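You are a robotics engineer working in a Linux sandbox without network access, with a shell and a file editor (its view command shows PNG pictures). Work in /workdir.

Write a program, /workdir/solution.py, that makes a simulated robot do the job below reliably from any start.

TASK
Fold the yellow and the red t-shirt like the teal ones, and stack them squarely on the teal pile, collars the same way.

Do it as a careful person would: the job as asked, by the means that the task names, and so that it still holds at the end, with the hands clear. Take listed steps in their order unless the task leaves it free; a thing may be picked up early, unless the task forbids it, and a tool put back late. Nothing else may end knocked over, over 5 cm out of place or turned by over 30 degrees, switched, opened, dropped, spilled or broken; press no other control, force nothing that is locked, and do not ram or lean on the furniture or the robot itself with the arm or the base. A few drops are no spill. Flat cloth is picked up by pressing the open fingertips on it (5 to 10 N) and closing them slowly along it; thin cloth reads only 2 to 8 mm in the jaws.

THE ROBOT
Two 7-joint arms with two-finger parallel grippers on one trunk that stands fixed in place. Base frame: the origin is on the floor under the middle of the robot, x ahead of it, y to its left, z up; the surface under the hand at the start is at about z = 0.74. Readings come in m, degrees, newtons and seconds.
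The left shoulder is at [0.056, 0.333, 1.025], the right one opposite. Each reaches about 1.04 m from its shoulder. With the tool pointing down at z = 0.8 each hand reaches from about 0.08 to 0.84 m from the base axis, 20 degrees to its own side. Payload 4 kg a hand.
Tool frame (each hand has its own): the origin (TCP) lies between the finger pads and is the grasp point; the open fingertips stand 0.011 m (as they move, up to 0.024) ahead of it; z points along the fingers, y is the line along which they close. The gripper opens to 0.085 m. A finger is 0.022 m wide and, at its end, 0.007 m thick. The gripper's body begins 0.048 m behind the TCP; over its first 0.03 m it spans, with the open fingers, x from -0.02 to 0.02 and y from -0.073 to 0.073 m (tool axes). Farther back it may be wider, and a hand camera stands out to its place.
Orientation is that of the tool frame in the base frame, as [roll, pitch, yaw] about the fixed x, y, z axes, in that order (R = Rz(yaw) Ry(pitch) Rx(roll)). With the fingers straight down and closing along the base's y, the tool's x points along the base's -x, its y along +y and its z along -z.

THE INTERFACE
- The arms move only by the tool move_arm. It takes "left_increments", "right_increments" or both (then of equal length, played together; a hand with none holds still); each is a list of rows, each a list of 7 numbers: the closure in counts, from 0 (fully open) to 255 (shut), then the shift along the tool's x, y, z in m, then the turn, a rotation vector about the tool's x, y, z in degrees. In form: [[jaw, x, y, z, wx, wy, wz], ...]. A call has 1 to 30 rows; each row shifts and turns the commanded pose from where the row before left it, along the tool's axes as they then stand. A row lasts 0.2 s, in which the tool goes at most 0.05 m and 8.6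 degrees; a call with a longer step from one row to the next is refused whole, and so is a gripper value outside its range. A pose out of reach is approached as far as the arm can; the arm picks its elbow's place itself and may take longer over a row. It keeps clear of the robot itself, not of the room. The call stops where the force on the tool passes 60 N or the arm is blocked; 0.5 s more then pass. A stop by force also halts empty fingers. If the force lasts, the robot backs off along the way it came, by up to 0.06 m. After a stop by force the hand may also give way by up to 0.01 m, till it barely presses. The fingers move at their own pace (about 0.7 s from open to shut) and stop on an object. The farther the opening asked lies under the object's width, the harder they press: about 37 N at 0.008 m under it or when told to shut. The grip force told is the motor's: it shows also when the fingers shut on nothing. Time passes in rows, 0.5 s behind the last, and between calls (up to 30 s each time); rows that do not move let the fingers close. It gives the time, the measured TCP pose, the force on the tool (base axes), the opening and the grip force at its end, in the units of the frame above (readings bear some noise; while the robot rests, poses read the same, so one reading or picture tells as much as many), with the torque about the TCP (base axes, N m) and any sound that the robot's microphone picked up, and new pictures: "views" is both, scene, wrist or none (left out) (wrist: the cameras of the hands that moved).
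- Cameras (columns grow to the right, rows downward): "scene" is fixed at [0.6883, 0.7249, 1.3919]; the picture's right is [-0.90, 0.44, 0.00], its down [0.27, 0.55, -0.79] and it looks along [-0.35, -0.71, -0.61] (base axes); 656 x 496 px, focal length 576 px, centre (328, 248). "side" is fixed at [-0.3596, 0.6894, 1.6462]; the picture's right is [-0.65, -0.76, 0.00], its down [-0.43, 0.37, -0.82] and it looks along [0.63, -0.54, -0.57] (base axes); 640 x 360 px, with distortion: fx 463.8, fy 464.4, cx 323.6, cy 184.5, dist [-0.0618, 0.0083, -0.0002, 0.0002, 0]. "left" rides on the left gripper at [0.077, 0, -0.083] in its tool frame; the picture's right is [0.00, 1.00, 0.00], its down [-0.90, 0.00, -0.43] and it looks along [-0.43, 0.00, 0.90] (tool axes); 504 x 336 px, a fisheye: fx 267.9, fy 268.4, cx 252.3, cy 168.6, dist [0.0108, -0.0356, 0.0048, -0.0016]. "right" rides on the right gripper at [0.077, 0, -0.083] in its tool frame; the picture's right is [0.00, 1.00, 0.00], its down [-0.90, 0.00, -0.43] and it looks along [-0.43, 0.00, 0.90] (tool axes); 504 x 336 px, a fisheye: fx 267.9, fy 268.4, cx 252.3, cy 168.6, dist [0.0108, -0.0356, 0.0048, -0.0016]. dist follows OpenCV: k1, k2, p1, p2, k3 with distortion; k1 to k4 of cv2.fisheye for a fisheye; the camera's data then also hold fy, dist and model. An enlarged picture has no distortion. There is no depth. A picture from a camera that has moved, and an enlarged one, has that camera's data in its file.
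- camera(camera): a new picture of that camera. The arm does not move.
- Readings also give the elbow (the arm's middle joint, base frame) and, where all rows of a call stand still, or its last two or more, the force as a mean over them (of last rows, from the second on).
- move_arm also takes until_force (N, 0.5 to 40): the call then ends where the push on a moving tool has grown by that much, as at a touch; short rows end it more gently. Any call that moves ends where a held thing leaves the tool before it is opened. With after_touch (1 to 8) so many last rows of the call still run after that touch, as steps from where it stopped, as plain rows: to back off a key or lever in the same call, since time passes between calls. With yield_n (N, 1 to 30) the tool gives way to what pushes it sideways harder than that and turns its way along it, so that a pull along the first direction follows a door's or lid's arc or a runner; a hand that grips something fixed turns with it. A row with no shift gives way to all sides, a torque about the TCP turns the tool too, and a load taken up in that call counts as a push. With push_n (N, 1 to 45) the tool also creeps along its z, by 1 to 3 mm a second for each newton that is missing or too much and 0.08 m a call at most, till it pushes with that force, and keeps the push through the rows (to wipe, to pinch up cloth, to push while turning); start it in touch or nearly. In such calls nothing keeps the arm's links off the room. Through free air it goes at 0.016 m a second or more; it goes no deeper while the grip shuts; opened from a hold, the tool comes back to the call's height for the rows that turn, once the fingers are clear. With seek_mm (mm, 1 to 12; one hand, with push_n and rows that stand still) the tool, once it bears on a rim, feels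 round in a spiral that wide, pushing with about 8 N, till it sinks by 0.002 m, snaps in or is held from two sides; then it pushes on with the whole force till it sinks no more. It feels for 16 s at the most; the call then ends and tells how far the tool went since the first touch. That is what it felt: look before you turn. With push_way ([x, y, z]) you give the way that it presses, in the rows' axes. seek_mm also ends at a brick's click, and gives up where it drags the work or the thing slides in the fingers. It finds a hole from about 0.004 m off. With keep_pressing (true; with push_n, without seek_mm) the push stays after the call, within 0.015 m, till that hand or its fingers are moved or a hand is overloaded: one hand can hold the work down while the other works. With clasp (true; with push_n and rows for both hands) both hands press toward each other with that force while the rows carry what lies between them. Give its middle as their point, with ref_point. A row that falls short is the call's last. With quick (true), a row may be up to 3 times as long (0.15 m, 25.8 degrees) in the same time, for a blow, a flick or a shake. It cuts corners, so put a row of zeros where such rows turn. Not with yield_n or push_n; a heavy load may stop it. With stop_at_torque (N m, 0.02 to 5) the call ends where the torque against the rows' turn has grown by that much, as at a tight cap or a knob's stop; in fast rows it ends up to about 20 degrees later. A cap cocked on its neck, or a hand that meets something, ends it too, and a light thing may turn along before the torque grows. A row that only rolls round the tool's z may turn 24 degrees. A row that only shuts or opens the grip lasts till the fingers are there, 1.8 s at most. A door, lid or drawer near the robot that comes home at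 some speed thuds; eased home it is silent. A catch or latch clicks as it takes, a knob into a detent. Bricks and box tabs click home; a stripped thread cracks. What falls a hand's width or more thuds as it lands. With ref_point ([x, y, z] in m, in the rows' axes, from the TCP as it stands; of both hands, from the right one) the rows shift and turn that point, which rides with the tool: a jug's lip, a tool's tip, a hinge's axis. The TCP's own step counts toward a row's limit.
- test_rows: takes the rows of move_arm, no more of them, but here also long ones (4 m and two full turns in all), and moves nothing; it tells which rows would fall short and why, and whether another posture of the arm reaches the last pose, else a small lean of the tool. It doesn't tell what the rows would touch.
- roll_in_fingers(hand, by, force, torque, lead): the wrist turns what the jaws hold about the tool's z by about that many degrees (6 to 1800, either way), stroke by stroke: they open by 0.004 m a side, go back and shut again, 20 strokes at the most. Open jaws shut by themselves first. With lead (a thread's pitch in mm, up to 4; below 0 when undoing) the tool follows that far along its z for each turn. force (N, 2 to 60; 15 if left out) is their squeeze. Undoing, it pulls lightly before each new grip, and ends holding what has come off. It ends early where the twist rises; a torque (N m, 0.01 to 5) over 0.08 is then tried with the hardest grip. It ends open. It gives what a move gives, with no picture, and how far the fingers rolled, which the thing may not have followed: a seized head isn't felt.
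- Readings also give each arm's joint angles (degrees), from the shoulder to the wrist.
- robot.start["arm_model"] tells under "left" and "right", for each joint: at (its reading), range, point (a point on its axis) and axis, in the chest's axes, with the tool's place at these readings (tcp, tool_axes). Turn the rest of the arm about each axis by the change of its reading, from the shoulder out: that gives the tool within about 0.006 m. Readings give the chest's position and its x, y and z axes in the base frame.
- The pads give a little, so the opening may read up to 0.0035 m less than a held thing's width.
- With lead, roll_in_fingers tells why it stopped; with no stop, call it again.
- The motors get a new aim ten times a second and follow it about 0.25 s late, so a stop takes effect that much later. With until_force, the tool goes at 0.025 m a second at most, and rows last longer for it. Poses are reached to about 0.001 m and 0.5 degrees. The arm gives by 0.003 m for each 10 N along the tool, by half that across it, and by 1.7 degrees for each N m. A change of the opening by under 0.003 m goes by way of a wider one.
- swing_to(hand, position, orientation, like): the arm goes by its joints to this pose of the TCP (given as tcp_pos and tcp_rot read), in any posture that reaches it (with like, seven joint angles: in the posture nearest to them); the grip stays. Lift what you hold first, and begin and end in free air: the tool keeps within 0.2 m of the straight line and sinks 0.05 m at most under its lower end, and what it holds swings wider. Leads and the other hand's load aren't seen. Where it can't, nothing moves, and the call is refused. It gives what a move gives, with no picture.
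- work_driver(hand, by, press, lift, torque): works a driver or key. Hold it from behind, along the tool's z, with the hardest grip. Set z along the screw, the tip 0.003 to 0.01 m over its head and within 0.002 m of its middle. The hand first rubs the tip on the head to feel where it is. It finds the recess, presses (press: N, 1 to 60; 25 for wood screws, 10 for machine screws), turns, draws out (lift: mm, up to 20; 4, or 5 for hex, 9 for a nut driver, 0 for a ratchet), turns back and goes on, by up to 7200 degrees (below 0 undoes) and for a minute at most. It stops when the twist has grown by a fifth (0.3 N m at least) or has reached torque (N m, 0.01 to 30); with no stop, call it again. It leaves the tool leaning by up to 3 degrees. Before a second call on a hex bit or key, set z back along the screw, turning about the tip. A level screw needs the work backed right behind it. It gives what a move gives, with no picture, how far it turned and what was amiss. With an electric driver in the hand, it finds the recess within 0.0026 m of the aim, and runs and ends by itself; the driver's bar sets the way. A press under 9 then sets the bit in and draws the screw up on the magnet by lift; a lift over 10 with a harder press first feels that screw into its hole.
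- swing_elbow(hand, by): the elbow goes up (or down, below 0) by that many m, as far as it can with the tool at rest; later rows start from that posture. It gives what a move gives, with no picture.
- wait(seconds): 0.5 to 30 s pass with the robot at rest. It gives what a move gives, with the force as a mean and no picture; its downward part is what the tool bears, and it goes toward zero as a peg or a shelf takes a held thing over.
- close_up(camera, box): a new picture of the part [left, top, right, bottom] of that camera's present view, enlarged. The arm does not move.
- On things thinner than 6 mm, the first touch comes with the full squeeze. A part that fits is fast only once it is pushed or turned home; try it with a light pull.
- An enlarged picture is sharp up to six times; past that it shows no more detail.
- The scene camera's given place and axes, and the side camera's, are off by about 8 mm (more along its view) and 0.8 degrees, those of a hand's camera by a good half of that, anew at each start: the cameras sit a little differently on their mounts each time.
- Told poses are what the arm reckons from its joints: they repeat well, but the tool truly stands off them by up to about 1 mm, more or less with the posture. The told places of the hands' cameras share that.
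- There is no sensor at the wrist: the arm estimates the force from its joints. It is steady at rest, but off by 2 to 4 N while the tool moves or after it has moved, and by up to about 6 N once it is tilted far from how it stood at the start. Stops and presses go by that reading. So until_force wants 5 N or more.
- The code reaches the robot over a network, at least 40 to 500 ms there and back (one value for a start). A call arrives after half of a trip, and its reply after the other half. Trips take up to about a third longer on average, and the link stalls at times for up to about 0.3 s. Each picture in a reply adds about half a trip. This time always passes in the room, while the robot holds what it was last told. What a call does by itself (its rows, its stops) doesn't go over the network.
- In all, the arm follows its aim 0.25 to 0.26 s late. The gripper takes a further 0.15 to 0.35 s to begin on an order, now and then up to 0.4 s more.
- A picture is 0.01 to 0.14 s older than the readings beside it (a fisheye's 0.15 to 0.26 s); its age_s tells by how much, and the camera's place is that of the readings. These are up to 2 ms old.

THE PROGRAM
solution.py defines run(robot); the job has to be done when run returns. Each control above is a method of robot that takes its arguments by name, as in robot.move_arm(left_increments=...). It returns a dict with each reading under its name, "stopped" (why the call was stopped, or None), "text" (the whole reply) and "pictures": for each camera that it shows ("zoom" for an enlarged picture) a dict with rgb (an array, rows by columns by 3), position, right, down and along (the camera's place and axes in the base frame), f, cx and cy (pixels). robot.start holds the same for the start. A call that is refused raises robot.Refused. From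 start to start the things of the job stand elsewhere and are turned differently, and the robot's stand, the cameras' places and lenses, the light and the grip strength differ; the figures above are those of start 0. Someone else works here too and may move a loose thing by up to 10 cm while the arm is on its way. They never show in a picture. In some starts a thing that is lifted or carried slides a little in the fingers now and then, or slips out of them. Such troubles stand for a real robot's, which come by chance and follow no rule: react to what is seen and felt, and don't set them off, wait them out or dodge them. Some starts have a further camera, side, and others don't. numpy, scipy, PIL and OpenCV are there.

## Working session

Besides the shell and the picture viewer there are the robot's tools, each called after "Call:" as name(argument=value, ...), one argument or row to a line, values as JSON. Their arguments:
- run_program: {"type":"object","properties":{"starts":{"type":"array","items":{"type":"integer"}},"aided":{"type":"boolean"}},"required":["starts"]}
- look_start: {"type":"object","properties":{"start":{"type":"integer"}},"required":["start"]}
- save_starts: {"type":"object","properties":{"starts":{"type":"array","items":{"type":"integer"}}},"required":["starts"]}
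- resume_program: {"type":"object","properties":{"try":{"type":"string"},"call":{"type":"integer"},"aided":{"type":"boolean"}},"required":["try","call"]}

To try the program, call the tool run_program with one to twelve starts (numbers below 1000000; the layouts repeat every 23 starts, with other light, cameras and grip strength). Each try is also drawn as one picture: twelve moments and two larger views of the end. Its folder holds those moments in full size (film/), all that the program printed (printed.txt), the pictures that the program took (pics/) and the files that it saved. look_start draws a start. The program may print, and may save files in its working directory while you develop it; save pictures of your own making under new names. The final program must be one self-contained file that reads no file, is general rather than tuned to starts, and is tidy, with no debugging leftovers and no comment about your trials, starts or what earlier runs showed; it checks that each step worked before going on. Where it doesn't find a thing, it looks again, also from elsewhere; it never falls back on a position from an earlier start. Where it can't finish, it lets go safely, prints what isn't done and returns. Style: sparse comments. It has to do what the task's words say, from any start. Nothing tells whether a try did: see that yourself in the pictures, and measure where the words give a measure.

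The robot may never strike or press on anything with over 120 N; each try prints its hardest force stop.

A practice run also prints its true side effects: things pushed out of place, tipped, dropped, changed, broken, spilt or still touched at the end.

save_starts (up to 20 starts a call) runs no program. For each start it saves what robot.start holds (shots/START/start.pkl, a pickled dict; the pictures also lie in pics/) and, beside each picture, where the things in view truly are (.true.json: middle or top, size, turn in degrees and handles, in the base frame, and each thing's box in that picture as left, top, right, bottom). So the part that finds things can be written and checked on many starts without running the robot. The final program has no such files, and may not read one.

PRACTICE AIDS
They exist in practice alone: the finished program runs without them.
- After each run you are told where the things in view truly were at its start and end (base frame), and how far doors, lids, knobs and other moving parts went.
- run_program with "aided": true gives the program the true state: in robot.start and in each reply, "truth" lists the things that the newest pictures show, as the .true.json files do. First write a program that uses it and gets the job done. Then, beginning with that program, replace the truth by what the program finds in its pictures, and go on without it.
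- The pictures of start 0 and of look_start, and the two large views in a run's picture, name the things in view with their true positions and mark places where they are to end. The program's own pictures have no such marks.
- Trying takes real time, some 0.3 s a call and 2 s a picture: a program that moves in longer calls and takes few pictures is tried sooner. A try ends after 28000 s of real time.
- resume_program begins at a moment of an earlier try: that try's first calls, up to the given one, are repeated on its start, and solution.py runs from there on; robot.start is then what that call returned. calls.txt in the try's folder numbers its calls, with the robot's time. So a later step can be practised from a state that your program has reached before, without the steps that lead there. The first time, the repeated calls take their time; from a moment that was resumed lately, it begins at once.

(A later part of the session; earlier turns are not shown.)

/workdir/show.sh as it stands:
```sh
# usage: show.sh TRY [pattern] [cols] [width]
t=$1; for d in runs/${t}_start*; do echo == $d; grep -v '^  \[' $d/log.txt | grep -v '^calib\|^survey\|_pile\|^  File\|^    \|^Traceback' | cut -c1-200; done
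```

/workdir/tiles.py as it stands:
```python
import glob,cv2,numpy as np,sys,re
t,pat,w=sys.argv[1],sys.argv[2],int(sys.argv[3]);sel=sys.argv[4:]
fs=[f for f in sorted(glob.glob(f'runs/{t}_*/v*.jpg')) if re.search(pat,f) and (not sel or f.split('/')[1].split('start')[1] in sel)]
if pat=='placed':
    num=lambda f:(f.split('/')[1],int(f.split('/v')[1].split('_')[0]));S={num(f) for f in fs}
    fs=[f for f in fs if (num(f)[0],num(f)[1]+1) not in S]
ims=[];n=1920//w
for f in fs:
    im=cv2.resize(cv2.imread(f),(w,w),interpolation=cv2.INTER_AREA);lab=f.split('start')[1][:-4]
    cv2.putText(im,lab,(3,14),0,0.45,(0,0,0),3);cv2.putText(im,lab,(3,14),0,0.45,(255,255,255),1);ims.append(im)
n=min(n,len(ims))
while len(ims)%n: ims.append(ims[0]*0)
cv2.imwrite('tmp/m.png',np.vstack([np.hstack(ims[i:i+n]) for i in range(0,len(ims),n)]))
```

View /workdir/tmp/m.png

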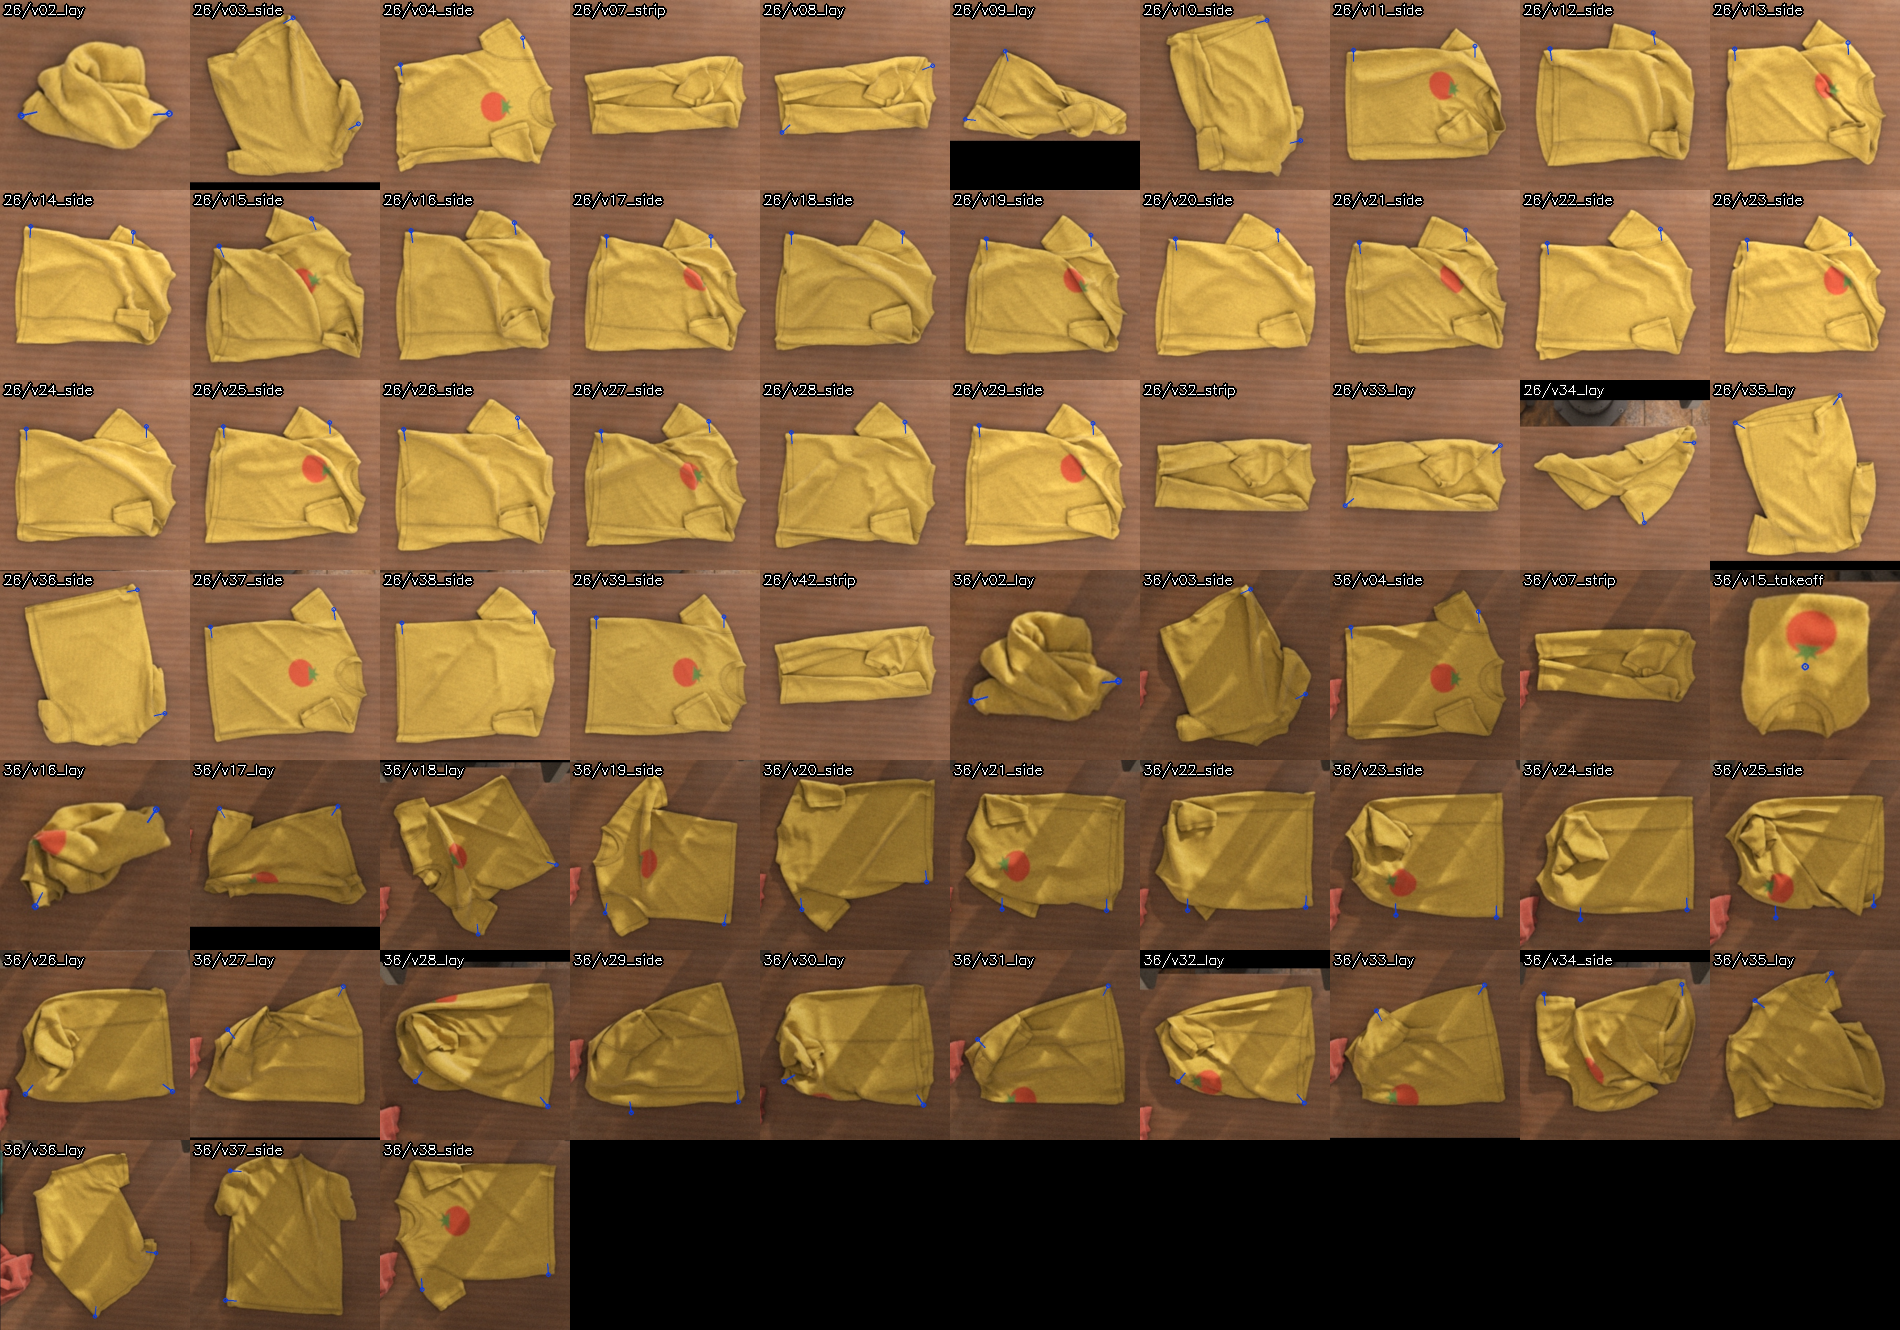

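```bash
cd /workdir; sh show.sh 030 | grep -E '^==|misfit|MISHAP|placed|folded|slant' | sed -E 's/([0-9]\.[0-9]{3})[0-9]+/\1/g; s/pile \[.*//' | cut -c1-150 | awk '/^==/{p=($2 !~ /start(24|26|36)$/)} p'
```

```text
== runs/030_start25
misfit 6.097 loop 0.179 up False
folded 0.254 0.436 0.018 collar -0.034 [0.069, 0.078, 0.087, 0.093, 0.101, 0.108, 0.104] [0.162, 0.164, 0.16, 0.156, 0.158, 0.175, 0.16]
folded 0.183 0.438 0.012 collar 0.01 [0.069, 0.08, 0.083, 0.085, 0.085, 0.087, 0.081] [0.098, 0.098, 0.103, 0.103, 0.104, 0.107, 0.102]
slant 60
SHOW v11_placed yellow call 136 size [0.225, 0.189, 0.006] off [-0.01, -0.008, -0.005, 0.01] turn -1.313 collar [0.213, -0.01] 
SHOW v12_placed yellow call 157 size [0.231, 0.187, 0.005] off [-0.015, -0.007, -0.003, 0.008] turn -2.277 collar [0.215, -0.008] 
misfit 7.810 loop 0.167 up False
misfit 6.479 loop 0.169 up False
misfit 5.732 loop 0.183 up False
folded 0.257 0.436 0.019 collar -0.04 [0.069, 0.079, 0.085, 0.089, 0.093, 0.099, 0.103] [0.161, 0.166, 0.167, 0.165, 0.172, 0.184, 0.174]
folded 0.179 0.437 0.006 collar 0.004 [0.074, 0.08, 0.084, 0.086, 0.088, 0.09, 0.091] [0.088, 0.091, 0.096, 0.094, 0.094, 0.096, 0.097]
SHOW v25_placed yellow call 280 size [0.231, 0.187, 0.005] off [-0.015, -0.007, -0.003, 0.007] turn -2.079 collar [0.215, -0.008] 
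slant 60
SHOW v27_placed red call 298 size [0.216, 0.186, 0.008] off [0.003, 0.0, -0.003, 0.016] turn 0.383 collar [0.218, -0.002] 
SHOW v28_placed red call 319 size [0.218, 0.184, 0.009] off [0.001, -0.001, -0.001, 0.015] turn -0.273 collar [0.218, -0.004] 
== runs/030_start30
misfit 4.415 loop 0.153 up True
misfit 6.719 loop 0.164 up False
folded 0.249 0.431 0.01 collar 0.038 [0.08, 0.084, 0.085, 0.085, 0.088, 0.093, 0.091] [0.162, 0.163, 0.166, 0.164, 0.158, 0.163, 0.17]
folded 0.171 0.433 0.01 collar -0.004 [0.071, 0.075, 0.08, 0.081, 0.085, 0.089, 0.09] [0.082, 0.087, 0.089, 0.09, 0.092, 0.095, 0.093]
slant 40
SHOW v13_placed yellow call 161 size [0.216, 0.179, 0.006] off [-0.005, 0.006, -0.011, 0.012] turn -1.039 collar [0.198, 0.012] 
SHOW v14_placed yellow call 183 size [0.223, 0.179, 0.006] off [-0.012, 0.006, -0.008, 0.012] turn -0.47 collar [0.203, 0.01] 
misfit 11.697 loop 0.17 up True
misfit 13.352 loop 0.141 up False
misfit 18.224 loop 0.145 up True
misfit 21.834 loop 0.144 up False
misfit 34.585 loop 0.142 up True
misfit 35.188 loop 0.244 up False
misfit 4.296 loop 0.16 up True
misfit 3.779 loop 0.156 up False
folded 0.241 0.438 0.009 collar 0.038 [0.07, 0.075, 0.08, 0.084, 0.085, 0.088, 0.091] [0.16, 0.159, 0.158, 0.159, 0.159, 0.161, 0.161]
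folded 0.174 0.434 0.011 collar -0.002 [0.074, 0.076, 0.081, 0.085, 0.088, 0.092, 0.096] [0.078, 0.083, 0.088, 0.09, 0.091, 0.092, 0.093]
SHOW v33_placed yellow call 381 size [0.223, 0.179, 0.005] off [-0.012, 0.005, -0.008, 0.011] turn -0.344 collar [0.203, 0.01] 
slant 40
SHOW v35_placed red call 398 size [0.217, 0.179, 0.006] off [0.002, 0.01, -0.0, 0.017] turn 2.5 collar [0.203, 0.01] 
SHOW v36_placed red call 420 size [0.218, 0.179, 0.006] off [-0.001, 0.011, -0.001, 0.018] turn 1.628 collar [0.204, 0.006] 
== runs/030_start31
misfit 6.034 loop 0.156 up True
misfit 9.461 loop 0.166 up False
misfit 7.435 loop 0.147 up True
misfit 6.935 loop 0.164 up False
folded 0.244 0.431 0.007 collar 0.04 [0.066, 0.074, 0.081, 0.083, 0.088, 0.088, 0.087] [0.165, 0.169, 0.165, 0.159, 0.159, 0.162, 0.167]
folded 0.178 0.432 0.006 collar 0.006 [0.086, 0.089, 0.095, 0.097, 0.099, 0.1, 0.101] [0.068, 0.076, 0.082, 0.085, 0.089, 0.088, 0.087]
slant 40
SHOW v15_placed yellow call 185 size [0.224, 0.185, 0.007] off [-0.003, -0.003, 0.002, 0.009] turn 1.724 collar [0.214, -0.002] 
SHOW v16_placed yellow call 207 size [0.226, 0.185, 0.006] off [-0.007, -0.003, 0.0, 0.009] turn 1.059 collar [0.216, -0.004] 
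misfit 8.005 loop 0.157 up True
misfit 5.022 loop 0.174 up False
folded 0.247 0.436 0.012 collar 0.04 [0.073, 0.077, 0.081, 0.086, 0.088, 0.091, 0.089] [0.169, 0.165, 0.163, 0.161, 0.159, 0.165, 0.171]
folded 0.176 0.433 0.011 collar 0.016 [0.1, 0.101, 0.103, 0.102, 0.105, 0.108, 0.11] [0.059, 0.064, 0.07, 0.074, 0.077, 0.079, 0.077]
SHOW v27_placed yellow call 306 size [0.226, 0.186, 0.006] off [-0.007, -0.003, 0.0, 0.009] turn 1.182 collar [0.216, -0.004] 
slant 40
SHOW v29_placed red call 323 size [0.218, 0.19, 0.005] off [0.012, -0.009, 0.009, 0.006] turn -0.651 collar [0.212, -0.012] 
SHOW v30_placed red call 345 size [0.219, 0.188, 0.005] off [0.011, -0.008, 0.009, 0.006] turn -0.917 collar [0.213, -0.014] 
== runs/030_start33
misfit 16.169 loop 0.224 up False
misfit 8.013 loop 0.192 up False
misfit 4.607 loop 0.157 up False
misfit 6.612 loop 0.193 up False
folded 0.262 0.438 0.021 collar 0.04 [0.082, 0.086, 0.088, 0.093, 0.094, 0.096, 0.097] [0.17, 0.169, 0.167, 0.161, 0.176, 0.187, 0.192]
folded 0.18 0.443 0.006 collar 0.01 [0.093, 0.096, 0.098, 0.1, 0.102, 0.104, 0.106] [0.074, 0.076, 0.078, 0.082, 0.082, 0.083, 0.083]
slant 44
SHOW v14_placed yellow call 173 size [0.221, 0.188, 0.007] off [-0.004, -0.008, 0.001, 0.01] turn -3.952 collar [0.217, -0.012] 
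SHOW v15_placed yellow call 195 size [0.227, 0.188, 0.006] off [-0.007, -0.006, 0.003, 0.009] turn -3.269 collar [0.219, -0.012] 
misfit 7.935 loop 0.161 up False
misfit 5.250 loop 0.178 up False
folded 0.252 0.433 0.012 collar 0.04 [0.072, 0.078, 0.084, 0.088, 0.091, 0.092, 0.093] [0.175, 0.171, 0.166, 0.164, 0.161, 0.167, 0.17]
folded 0.184 0.434 0.018 collar 0.01 [0.092, 0.093, 0.099, 0.101, 0.11, 0.117, 0.107] [0.07, 0.075, 0.079, 0.084, 0.087, 0.087, 0.087]
SHOW v26_placed yellow call 297 size [0.227, 0.187, 0.006] off [-0.006, -0.008, 0.004, 0.009] turn -3.996 collar [0.219, -0.012] 
slant 46
SHOW v28_placed red call 314 size [0.225, 0.194, 0.013] off [0.011, -0.017, 0.018, 0.012] turn -5.752 collar [0.215, -0.006] 
MISHAP! its size is off
MISHAP the cloth is not in the fingers
misfit 9.116 loop 0.16 up False
misfit 5.644 loop 0.183 up False
folded 0.248 0.43 0.029 collar -0.036 [0.075, 0.084, 0.088, 0.09, 0.089, 0.093, 0.095] [0.142, 0.145, 0.15, 0.154, 0.175, 0.181, 0.178]
folded 0.175 0.437 0.006 collar 0.002 [0.075, 0.08, 0.084, 0.087, 0.089, 0.09, 0.09] [0.081, 0.087, 0.09, 0.091, 0.09, 0.092, 0.094]
SHOW v45_placed yellow call 482 size [0.228, 0.187, 0.007] off [-0.006, -0.007, 0.003, 0.01] turn -3.896 collar [0.218, -0.012] 
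slant 46
SHOW v47_placed red call 499 size [0.218, 0.18, 0.007] off [-0.004, -0.006, -0.005, -0.0] turn -3.805 collar [0.23, -0.02] 
SHOW v48_placed red call 521 size [0.221, 0.18, 0.006] off [-0.009, -0.007, -0.003, -0.003] turn -3.704 collar [0.227, 0.002] 
== runs/030_start38
MISHAP stopped in row 13 (left hand): the held thing left the tool; the commanded pose is now the measured one
MISHAP the arm fell short
misfit 7.907 loop 0.125 up False
folded 0.231 0.443 0.017 collar 0.028 [0.083, 0.087, 0.088, 0.09, 0.089, 0.09, 0.089] [0.16, 0.153, 0.148, 0.145, 0.141, 0.132, 0.131]
folded 0.187 0.439 0.013 collar 0.016 [0.108, 0.108, 0.108, 0.106, 0.109, 0.112, 0.116] [0.061, 0.069, 0.072, 0.079, 0.082, 0.089, 0.087]
slant 44
SHOW v19_placed yellow call 221 size [0.223, 0.208, 0.01] off [-0.004, -0.02, -0.002, 0.016] turn -0.224 collar [0.217, -0.002] 
MISHAP! its size is off
misfit 4.570 loop 0.164 up False
folded 0.245 0.437 0.012 collar -0.038 [0.075, 0.078, 0.082, 0.084, 0.086, 0.091, 0.094] [0.161, 0.164, 0.162, 0.161, 0.153, 0.163, 0.168]
folded 0.186 0.442 0.011 collar -0.008 [0.092, 0.096, 0.097, 0.103, 0.106, 0.107, 0.108] [0.076, 0.079, 0.083, 0.085, 0.088, 0.09, 0.094]
slant 46
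SHOW v32_placed yellow call 340 size [0.234, 0.202, 0.011] off [-0.004, -0.017, 0.007, 0.015] turn -2.152 collar [0.216, 0.018] 
MISHAP! its size is off
misfit 7.508 loop 0.131 up False
folded 0.216 0.435 0.019 collar -0.024 [0.076, 0.078, 0.083, 0.087, 0.085, 0.088, 0.089] [0.151, 0.13, 0.128, 0.129, 0.128, 0.133, 0.146]
folded 0.208 0.436 0.015 collar -0.03 [0.124, 0.127, 0.135, 0.137, 0.136, 0.138, 0.143] [0.05, 0.059, 0.067, 0.075, 0.078, 0.084, 0.088]
MISHAP! the sides are folded askew
== runs/030_start41
misfit 8.012 loop 0.183 up False
misfit 15.102 loop 0.163 up False
misfit 8.531 loop 0.181 up False
misfit 6.208 loop 0.183 up False
folded 0.25 0.432 0.018 collar 0.04 [0.074, 0.081, 0.088, 0.088, 0.088, 0.088, 0.087] [0.166, 0.163, 0.16, 0.158, 0.165, 0.179, 0.181]
folded 0.18 0.435 0.006 collar 0.0 [0.087, 0.086, 0.09, 0.092, 0.091, 0.093, 0.095] [0.085, 0.091, 0.096, 0.094, 0.092, 0.089, 0.085]
slant 44
SHOW v15_placed yellow call 187 size [0.216, 0.181, 0.007] off [-0.012, -0.002, -0.011, 0.008] turn 0.845 collar [0.21, -0.01] 
SHOW v16_placed yellow call 209 size [0.224, 0.182, 0.008] off [-0.02, -0.003, -0.01, 0.008] turn 1.115 collar [0.214, -0.012] 
misfit 8.128 loop 0.223 up False
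misfit 5.388 loop 0.163 up False
MISHAP the cloth is not in the fingers
MISHAP the cloth is not in the fingers
misfit 5.625 loop 0.153 up False
folded 0.245 0.434 0.008 collar 0.038 [0.07, 0.081, 0.084, 0.084, 0.087, 0.09, 0.093] [0.164, 0.163, 0.163, 0.163, 0.157, 0.156, 0.162]
folded 0.178 0.436 0.007 collar 0.0 [0.082, 0.085, 0.087, 0.092, 0.092, 0.092, 0.092] [0.08, 0.088, 0.089, 0.089, 0.09, 0.091, 0.092]
SHOW v39_placed yellow call 486 size [0.224, 0.181, 0.008] off [-0.019, -0.002, -0.009, 0.008] turn 1.069 collar [0.216, -0.012] 
slant 48
SHOW v41_placed red call 503 size [0.206, 0.174, 0.012] off [0.003, -0.013, -0.008, 0.003] turn -5.739 collar [0.212, 0.004] 
SHOW v42_placed red call 525 size [0.212, 0.175, 0.012] off [-0.001, -0.013, -0.007, 0.003] turn -5.411 collar [0.212, 0.004] 
== runs/030_start43
misfit 6.885 loop 0.171 up False
folded 0.246 0.438 0.015 collar -0.04 [0.068, 0.079, 0.087, 0.095, 0.091, 0.087, 0.078] [0.165, 0.161, 0.158, 0.157, 0.17, 0.174, 0.166]
folded 0.17 0.439 0.011 collar -0.004 [0.079, 0.083, 0.089, 0.09, 0.093, 0.096, 0.094] [0.066, 0.076, 0.084, 0.092, 0.088, 0.084, 0.076]
slant 44
SHOW v13_placed yellow call 154 size [0.221, 0.18, 0.011] off [-0.015, -0.001, -0.009, 0.008] turn 5.962 collar [0.199, 0.006] 
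SHOW v14_placed yellow call 175 size [0.225, 0.18, 0.01] off [-0.019, -0.001, -0.009, 0.007] turn 6.496 collar [0.203, 0.002] 
MISHAP! it lies askew
misfit 6.668 loop 0.127 up False
folded 0.224 0.435 0.012 collar 0.026 [0.076, 0.082, 0.086, 0.087, 0.087, 0.09, 0.092] [0.136, 0.14, 0.143, 0.141, 0.14, 0.136, 0.134]
folded 0.181 0.438 0.013 collar 0.004 [0.084, 0.093, 0.097, 0.098, 0.097, 0.097, 0.095] [0.078, 0.084, 0.087, 0.088, 0.088, 0.089, 0.089]
slant 44
SHOW v30_placed yellow call 330 size [0.213, 0.208, 0.009] off [-0.023, -0.015, -0.008, 0.021] turn 12.931 collar [0.203, -0.016] 
MISHAP! its size is off, its edges are off the pile's, it lies askew
misfit 8.149 loop 0.13 up False
misfit 8.394 loop 0.18 up False
misfit 9.595 loop 0.172 up False
misfit 11.017 loop 0.145 up False
misfit 6.105 loop 0.201 up False
folded 0.254 0.433 0.028 collar 0.04 [0.074, 0.079, 0.084, 0.089, 0.09, 0.094, 0.098] [0.156, 0.159, 0.158, 0.157, 0.186, 0.196, 0.177]
folded 0.173 0.431 0.01 collar -0.002 [0.069, 0.079, 0.084, 0.085, 0.088, 0.093, 0.092] [0.086, 0.087, 0.089, 0.091, 0.089, 0.089, 0.091]
slant 46
SHOW v48_placed yellow call 509 size [0.222, 0.176, 0.007] off [-0.007, 0.001, -0.002, 0.004] turn -2.081 collar [0.208, 0.004] 
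SHOW v49_placed yellow call 530 size [0.226, 0.178, 0.006] off [-0.01, 0.001, -0.001, 0.005] turn -1.992 collar [0.21, 0.004] 
```

```bash
cd /workdir && python3 tiles.py 030 'carry|hang|placed|end' 240 38 43
```

```text
(no output)
```

View /workdir/tmp/m.png

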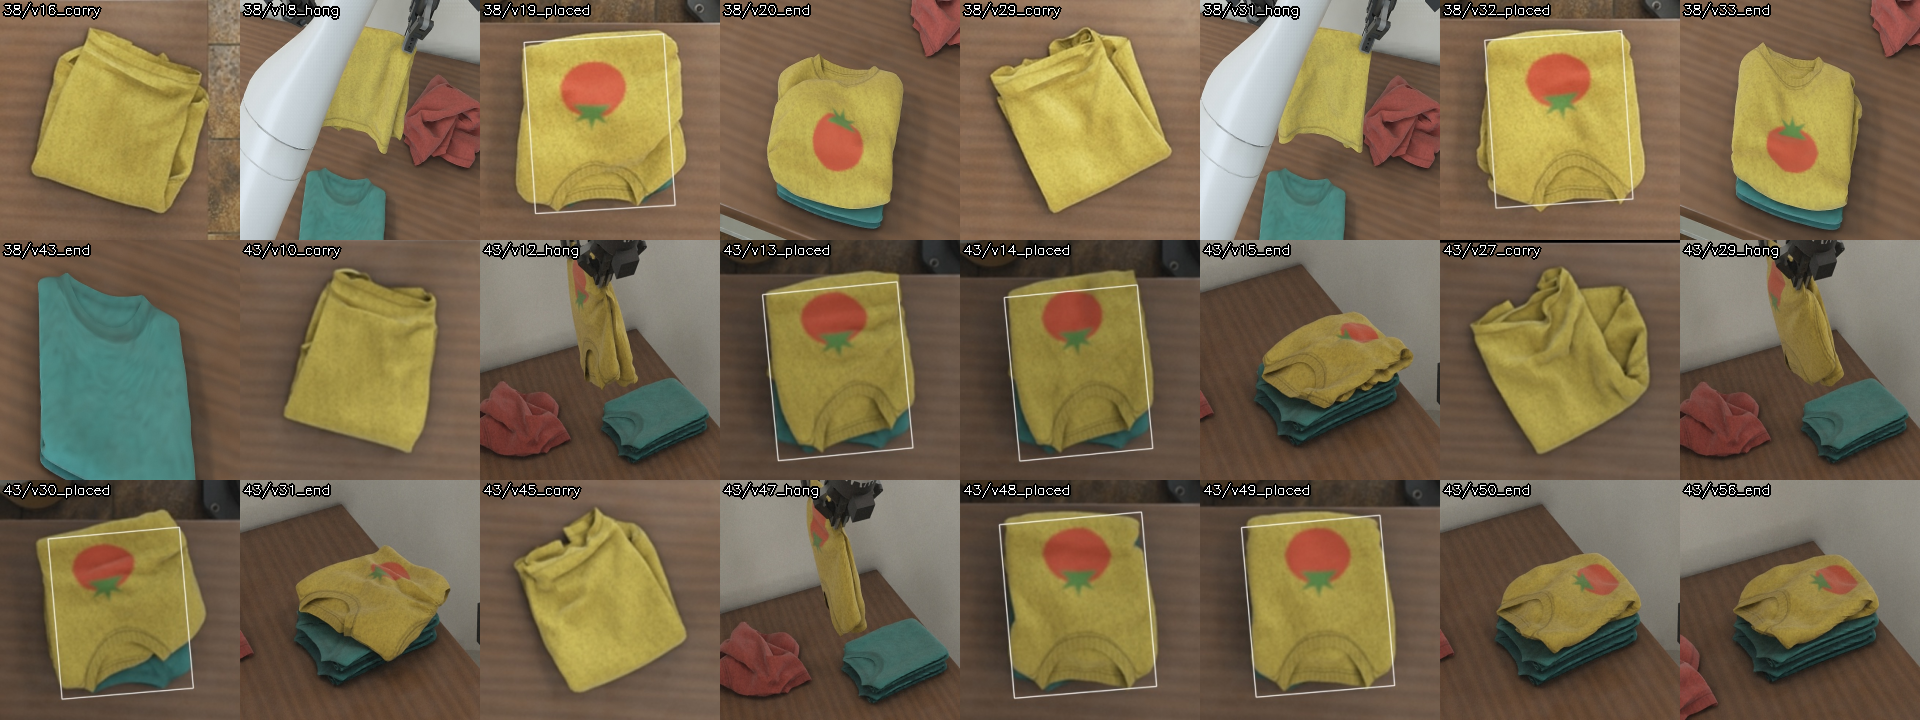

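```bash
cd /workdir && python3 tiles.py 030 'turned|carry' 240 && sh show.sh 030 | grep -E '^==|turned|carry' -A1 | grep -E '^==|turned|carry|pinch' | sed -E 's/([0-9]\.[0-9]{3})[0-9]+/\1/g; s/ top .*//'
```

```text
== runs/030_start24
SHOW v08_turned yellow call 118 size [0.43, 0.174, 0.012, 0.006] angle 159.375
pinch 4.9 2.9
SHOW v09_carry yellow call 128 size [0.216, 0.182, 0.005]
SHOW v46_turned yellow call 560 size [0.441, 0.179, 0.012, -0.002] angle -157.749
pinch 4.9 3.6
SHOW v47_carry yellow call 570 size [0.227, 0.182, 0.007]
== runs/030_start25
SHOW v07_turned yellow call 105 size [0.438, 0.181, 0.013, 0.01] angle 159.441
pinch 3.2 4.0
SHOW v08_carry yellow call 115 size [0.217, 0.184, 0.006]
SHOW v22_turned red call 264 size [0.438, 0.179, 0.008, 0.008] angle 159.909
pinch 2.9 4.0
SHOW v23_carry red call 274 size [0.214, 0.181, 0.004]
== runs/030_start26
SHOW v43_turned yellow call 514 size [0.438, 0.187, 0.008, 0.012] angle 160.164
pinch 3.3 3.9
SHOW v44_carry yellow call 524 size [0.219, 0.191, 0.003]
== runs/030_start30
SHOW v09_turned yellow call 130 size [0.431, 0.171, 0.014, 0.016] angle 160.06
pinch 5.3 3.7
SHOW v10_carry yellow call 140 size [0.218, 0.178, 0.005]
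SHOW v30_turned red call 365 size [0.433, 0.174, 0.01, 0.0] angle 159.478
pinch 6.5 4.3
SHOW v31_carry red call 375 size [0.225, 0.18, 0.006]
== runs/030_start31
SHOW v11_turned yellow call 154 size [0.431, 0.178, 0.008, 0.018] angle 160.04
pinch 4.1 4.4
SHOW v12_carry yellow call 164 size [0.214, 0.185, 0.002]
SHOW v24_turned red call 290 size [0.434, 0.177, 0.013, 0.02] angle 159.883
pinch 4.8 6.8
SHOW v25_carry red call 300 size [0.219, 0.183, 0.004]
== runs/030_start33
SHOW v10_turned yellow call 142 size [0.441, 0.18, 0.007, 0.014] angle 158.914
pinch 3.6 3.6
SHOW v11_carry yellow call 152 size [0.223, 0.182, 0.003]
SHOW v23_turned red call 281 size [0.435, 0.184, 0.016, 0.01] angle 160.084
pinch 3.2 4.3
SHOW v24_carry red call 291 size [0.226, 0.192, 0.011]
SHOW v42_turned red call 466 size [0.437, 0.174, 0.01, 0.002] angle 159.399
pinch 4.3 4.0
SHOW v43_carry red call 476 size [0.217, 0.178, 0.003]
== runs/030_start36
SHOW v08_turned yellow call 120 size [0.437, 0.184, 0.013, 0.014] angle 160.775
pinch 2.9 3.6
SHOW v09_carry yellow call 130 size [0.22, 0.192, 0.004]
== runs/030_start38
SHOW v15_turned yellow call 190 size [0.443, 0.188, 0.012, 0.03] angle 162.434
pinch 2.8 4.0
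SHOW v16_carry yellow call 200 size [0.22, 0.212, 0.01]
SHOW v28_turned yellow call 311 size [0.443, 0.188, 0.016, -0.012] angle -154.355
pinch 4.0 3.6
SHOW v29_carry yellow call 321 size [0.22, 0.196, 0.006]
== runs/030_start41
SHOW v11_turned yellow call 156 size [0.432, 0.179, 0.007, 0.006] angle 158.536
pinch 3.1 4.5
SHOW v12_carry yellow call 166 size [0.218, 0.18, 0.007]
SHOW v36_turned red call 470 size [0.436, 0.177, 0.01, 0.006] angle 158.085
pinch 2.8 5.6
SHOW v37_carry red call 480 size [0.218, 0.178, 0.007]
== runs/030_start43
SHOW v09_turned yellow call 121 size [0.439, 0.169, 0.01, -0.006] angle 163.688
pinch 3.5 4.5
SHOW v10_carry yellow call 131 size [0.216, 0.174, 0.009]
SHOW v26_turned yellow call 301 size [0.443, 0.182, 0.018, -0.004] angle -152.126
pinch 5.6 3.5
SHOW v27_carry yellow call 311 size [0.227, 0.22, 0.015]
SHOW v44_turned yellow call 480 size [0.435, 0.173, 0.012, -0.004] angle -154.358
pinch 3.5 3.2
SHOW v45_carry yellow call 490 size [0.218, 0.181, 0.007]
```

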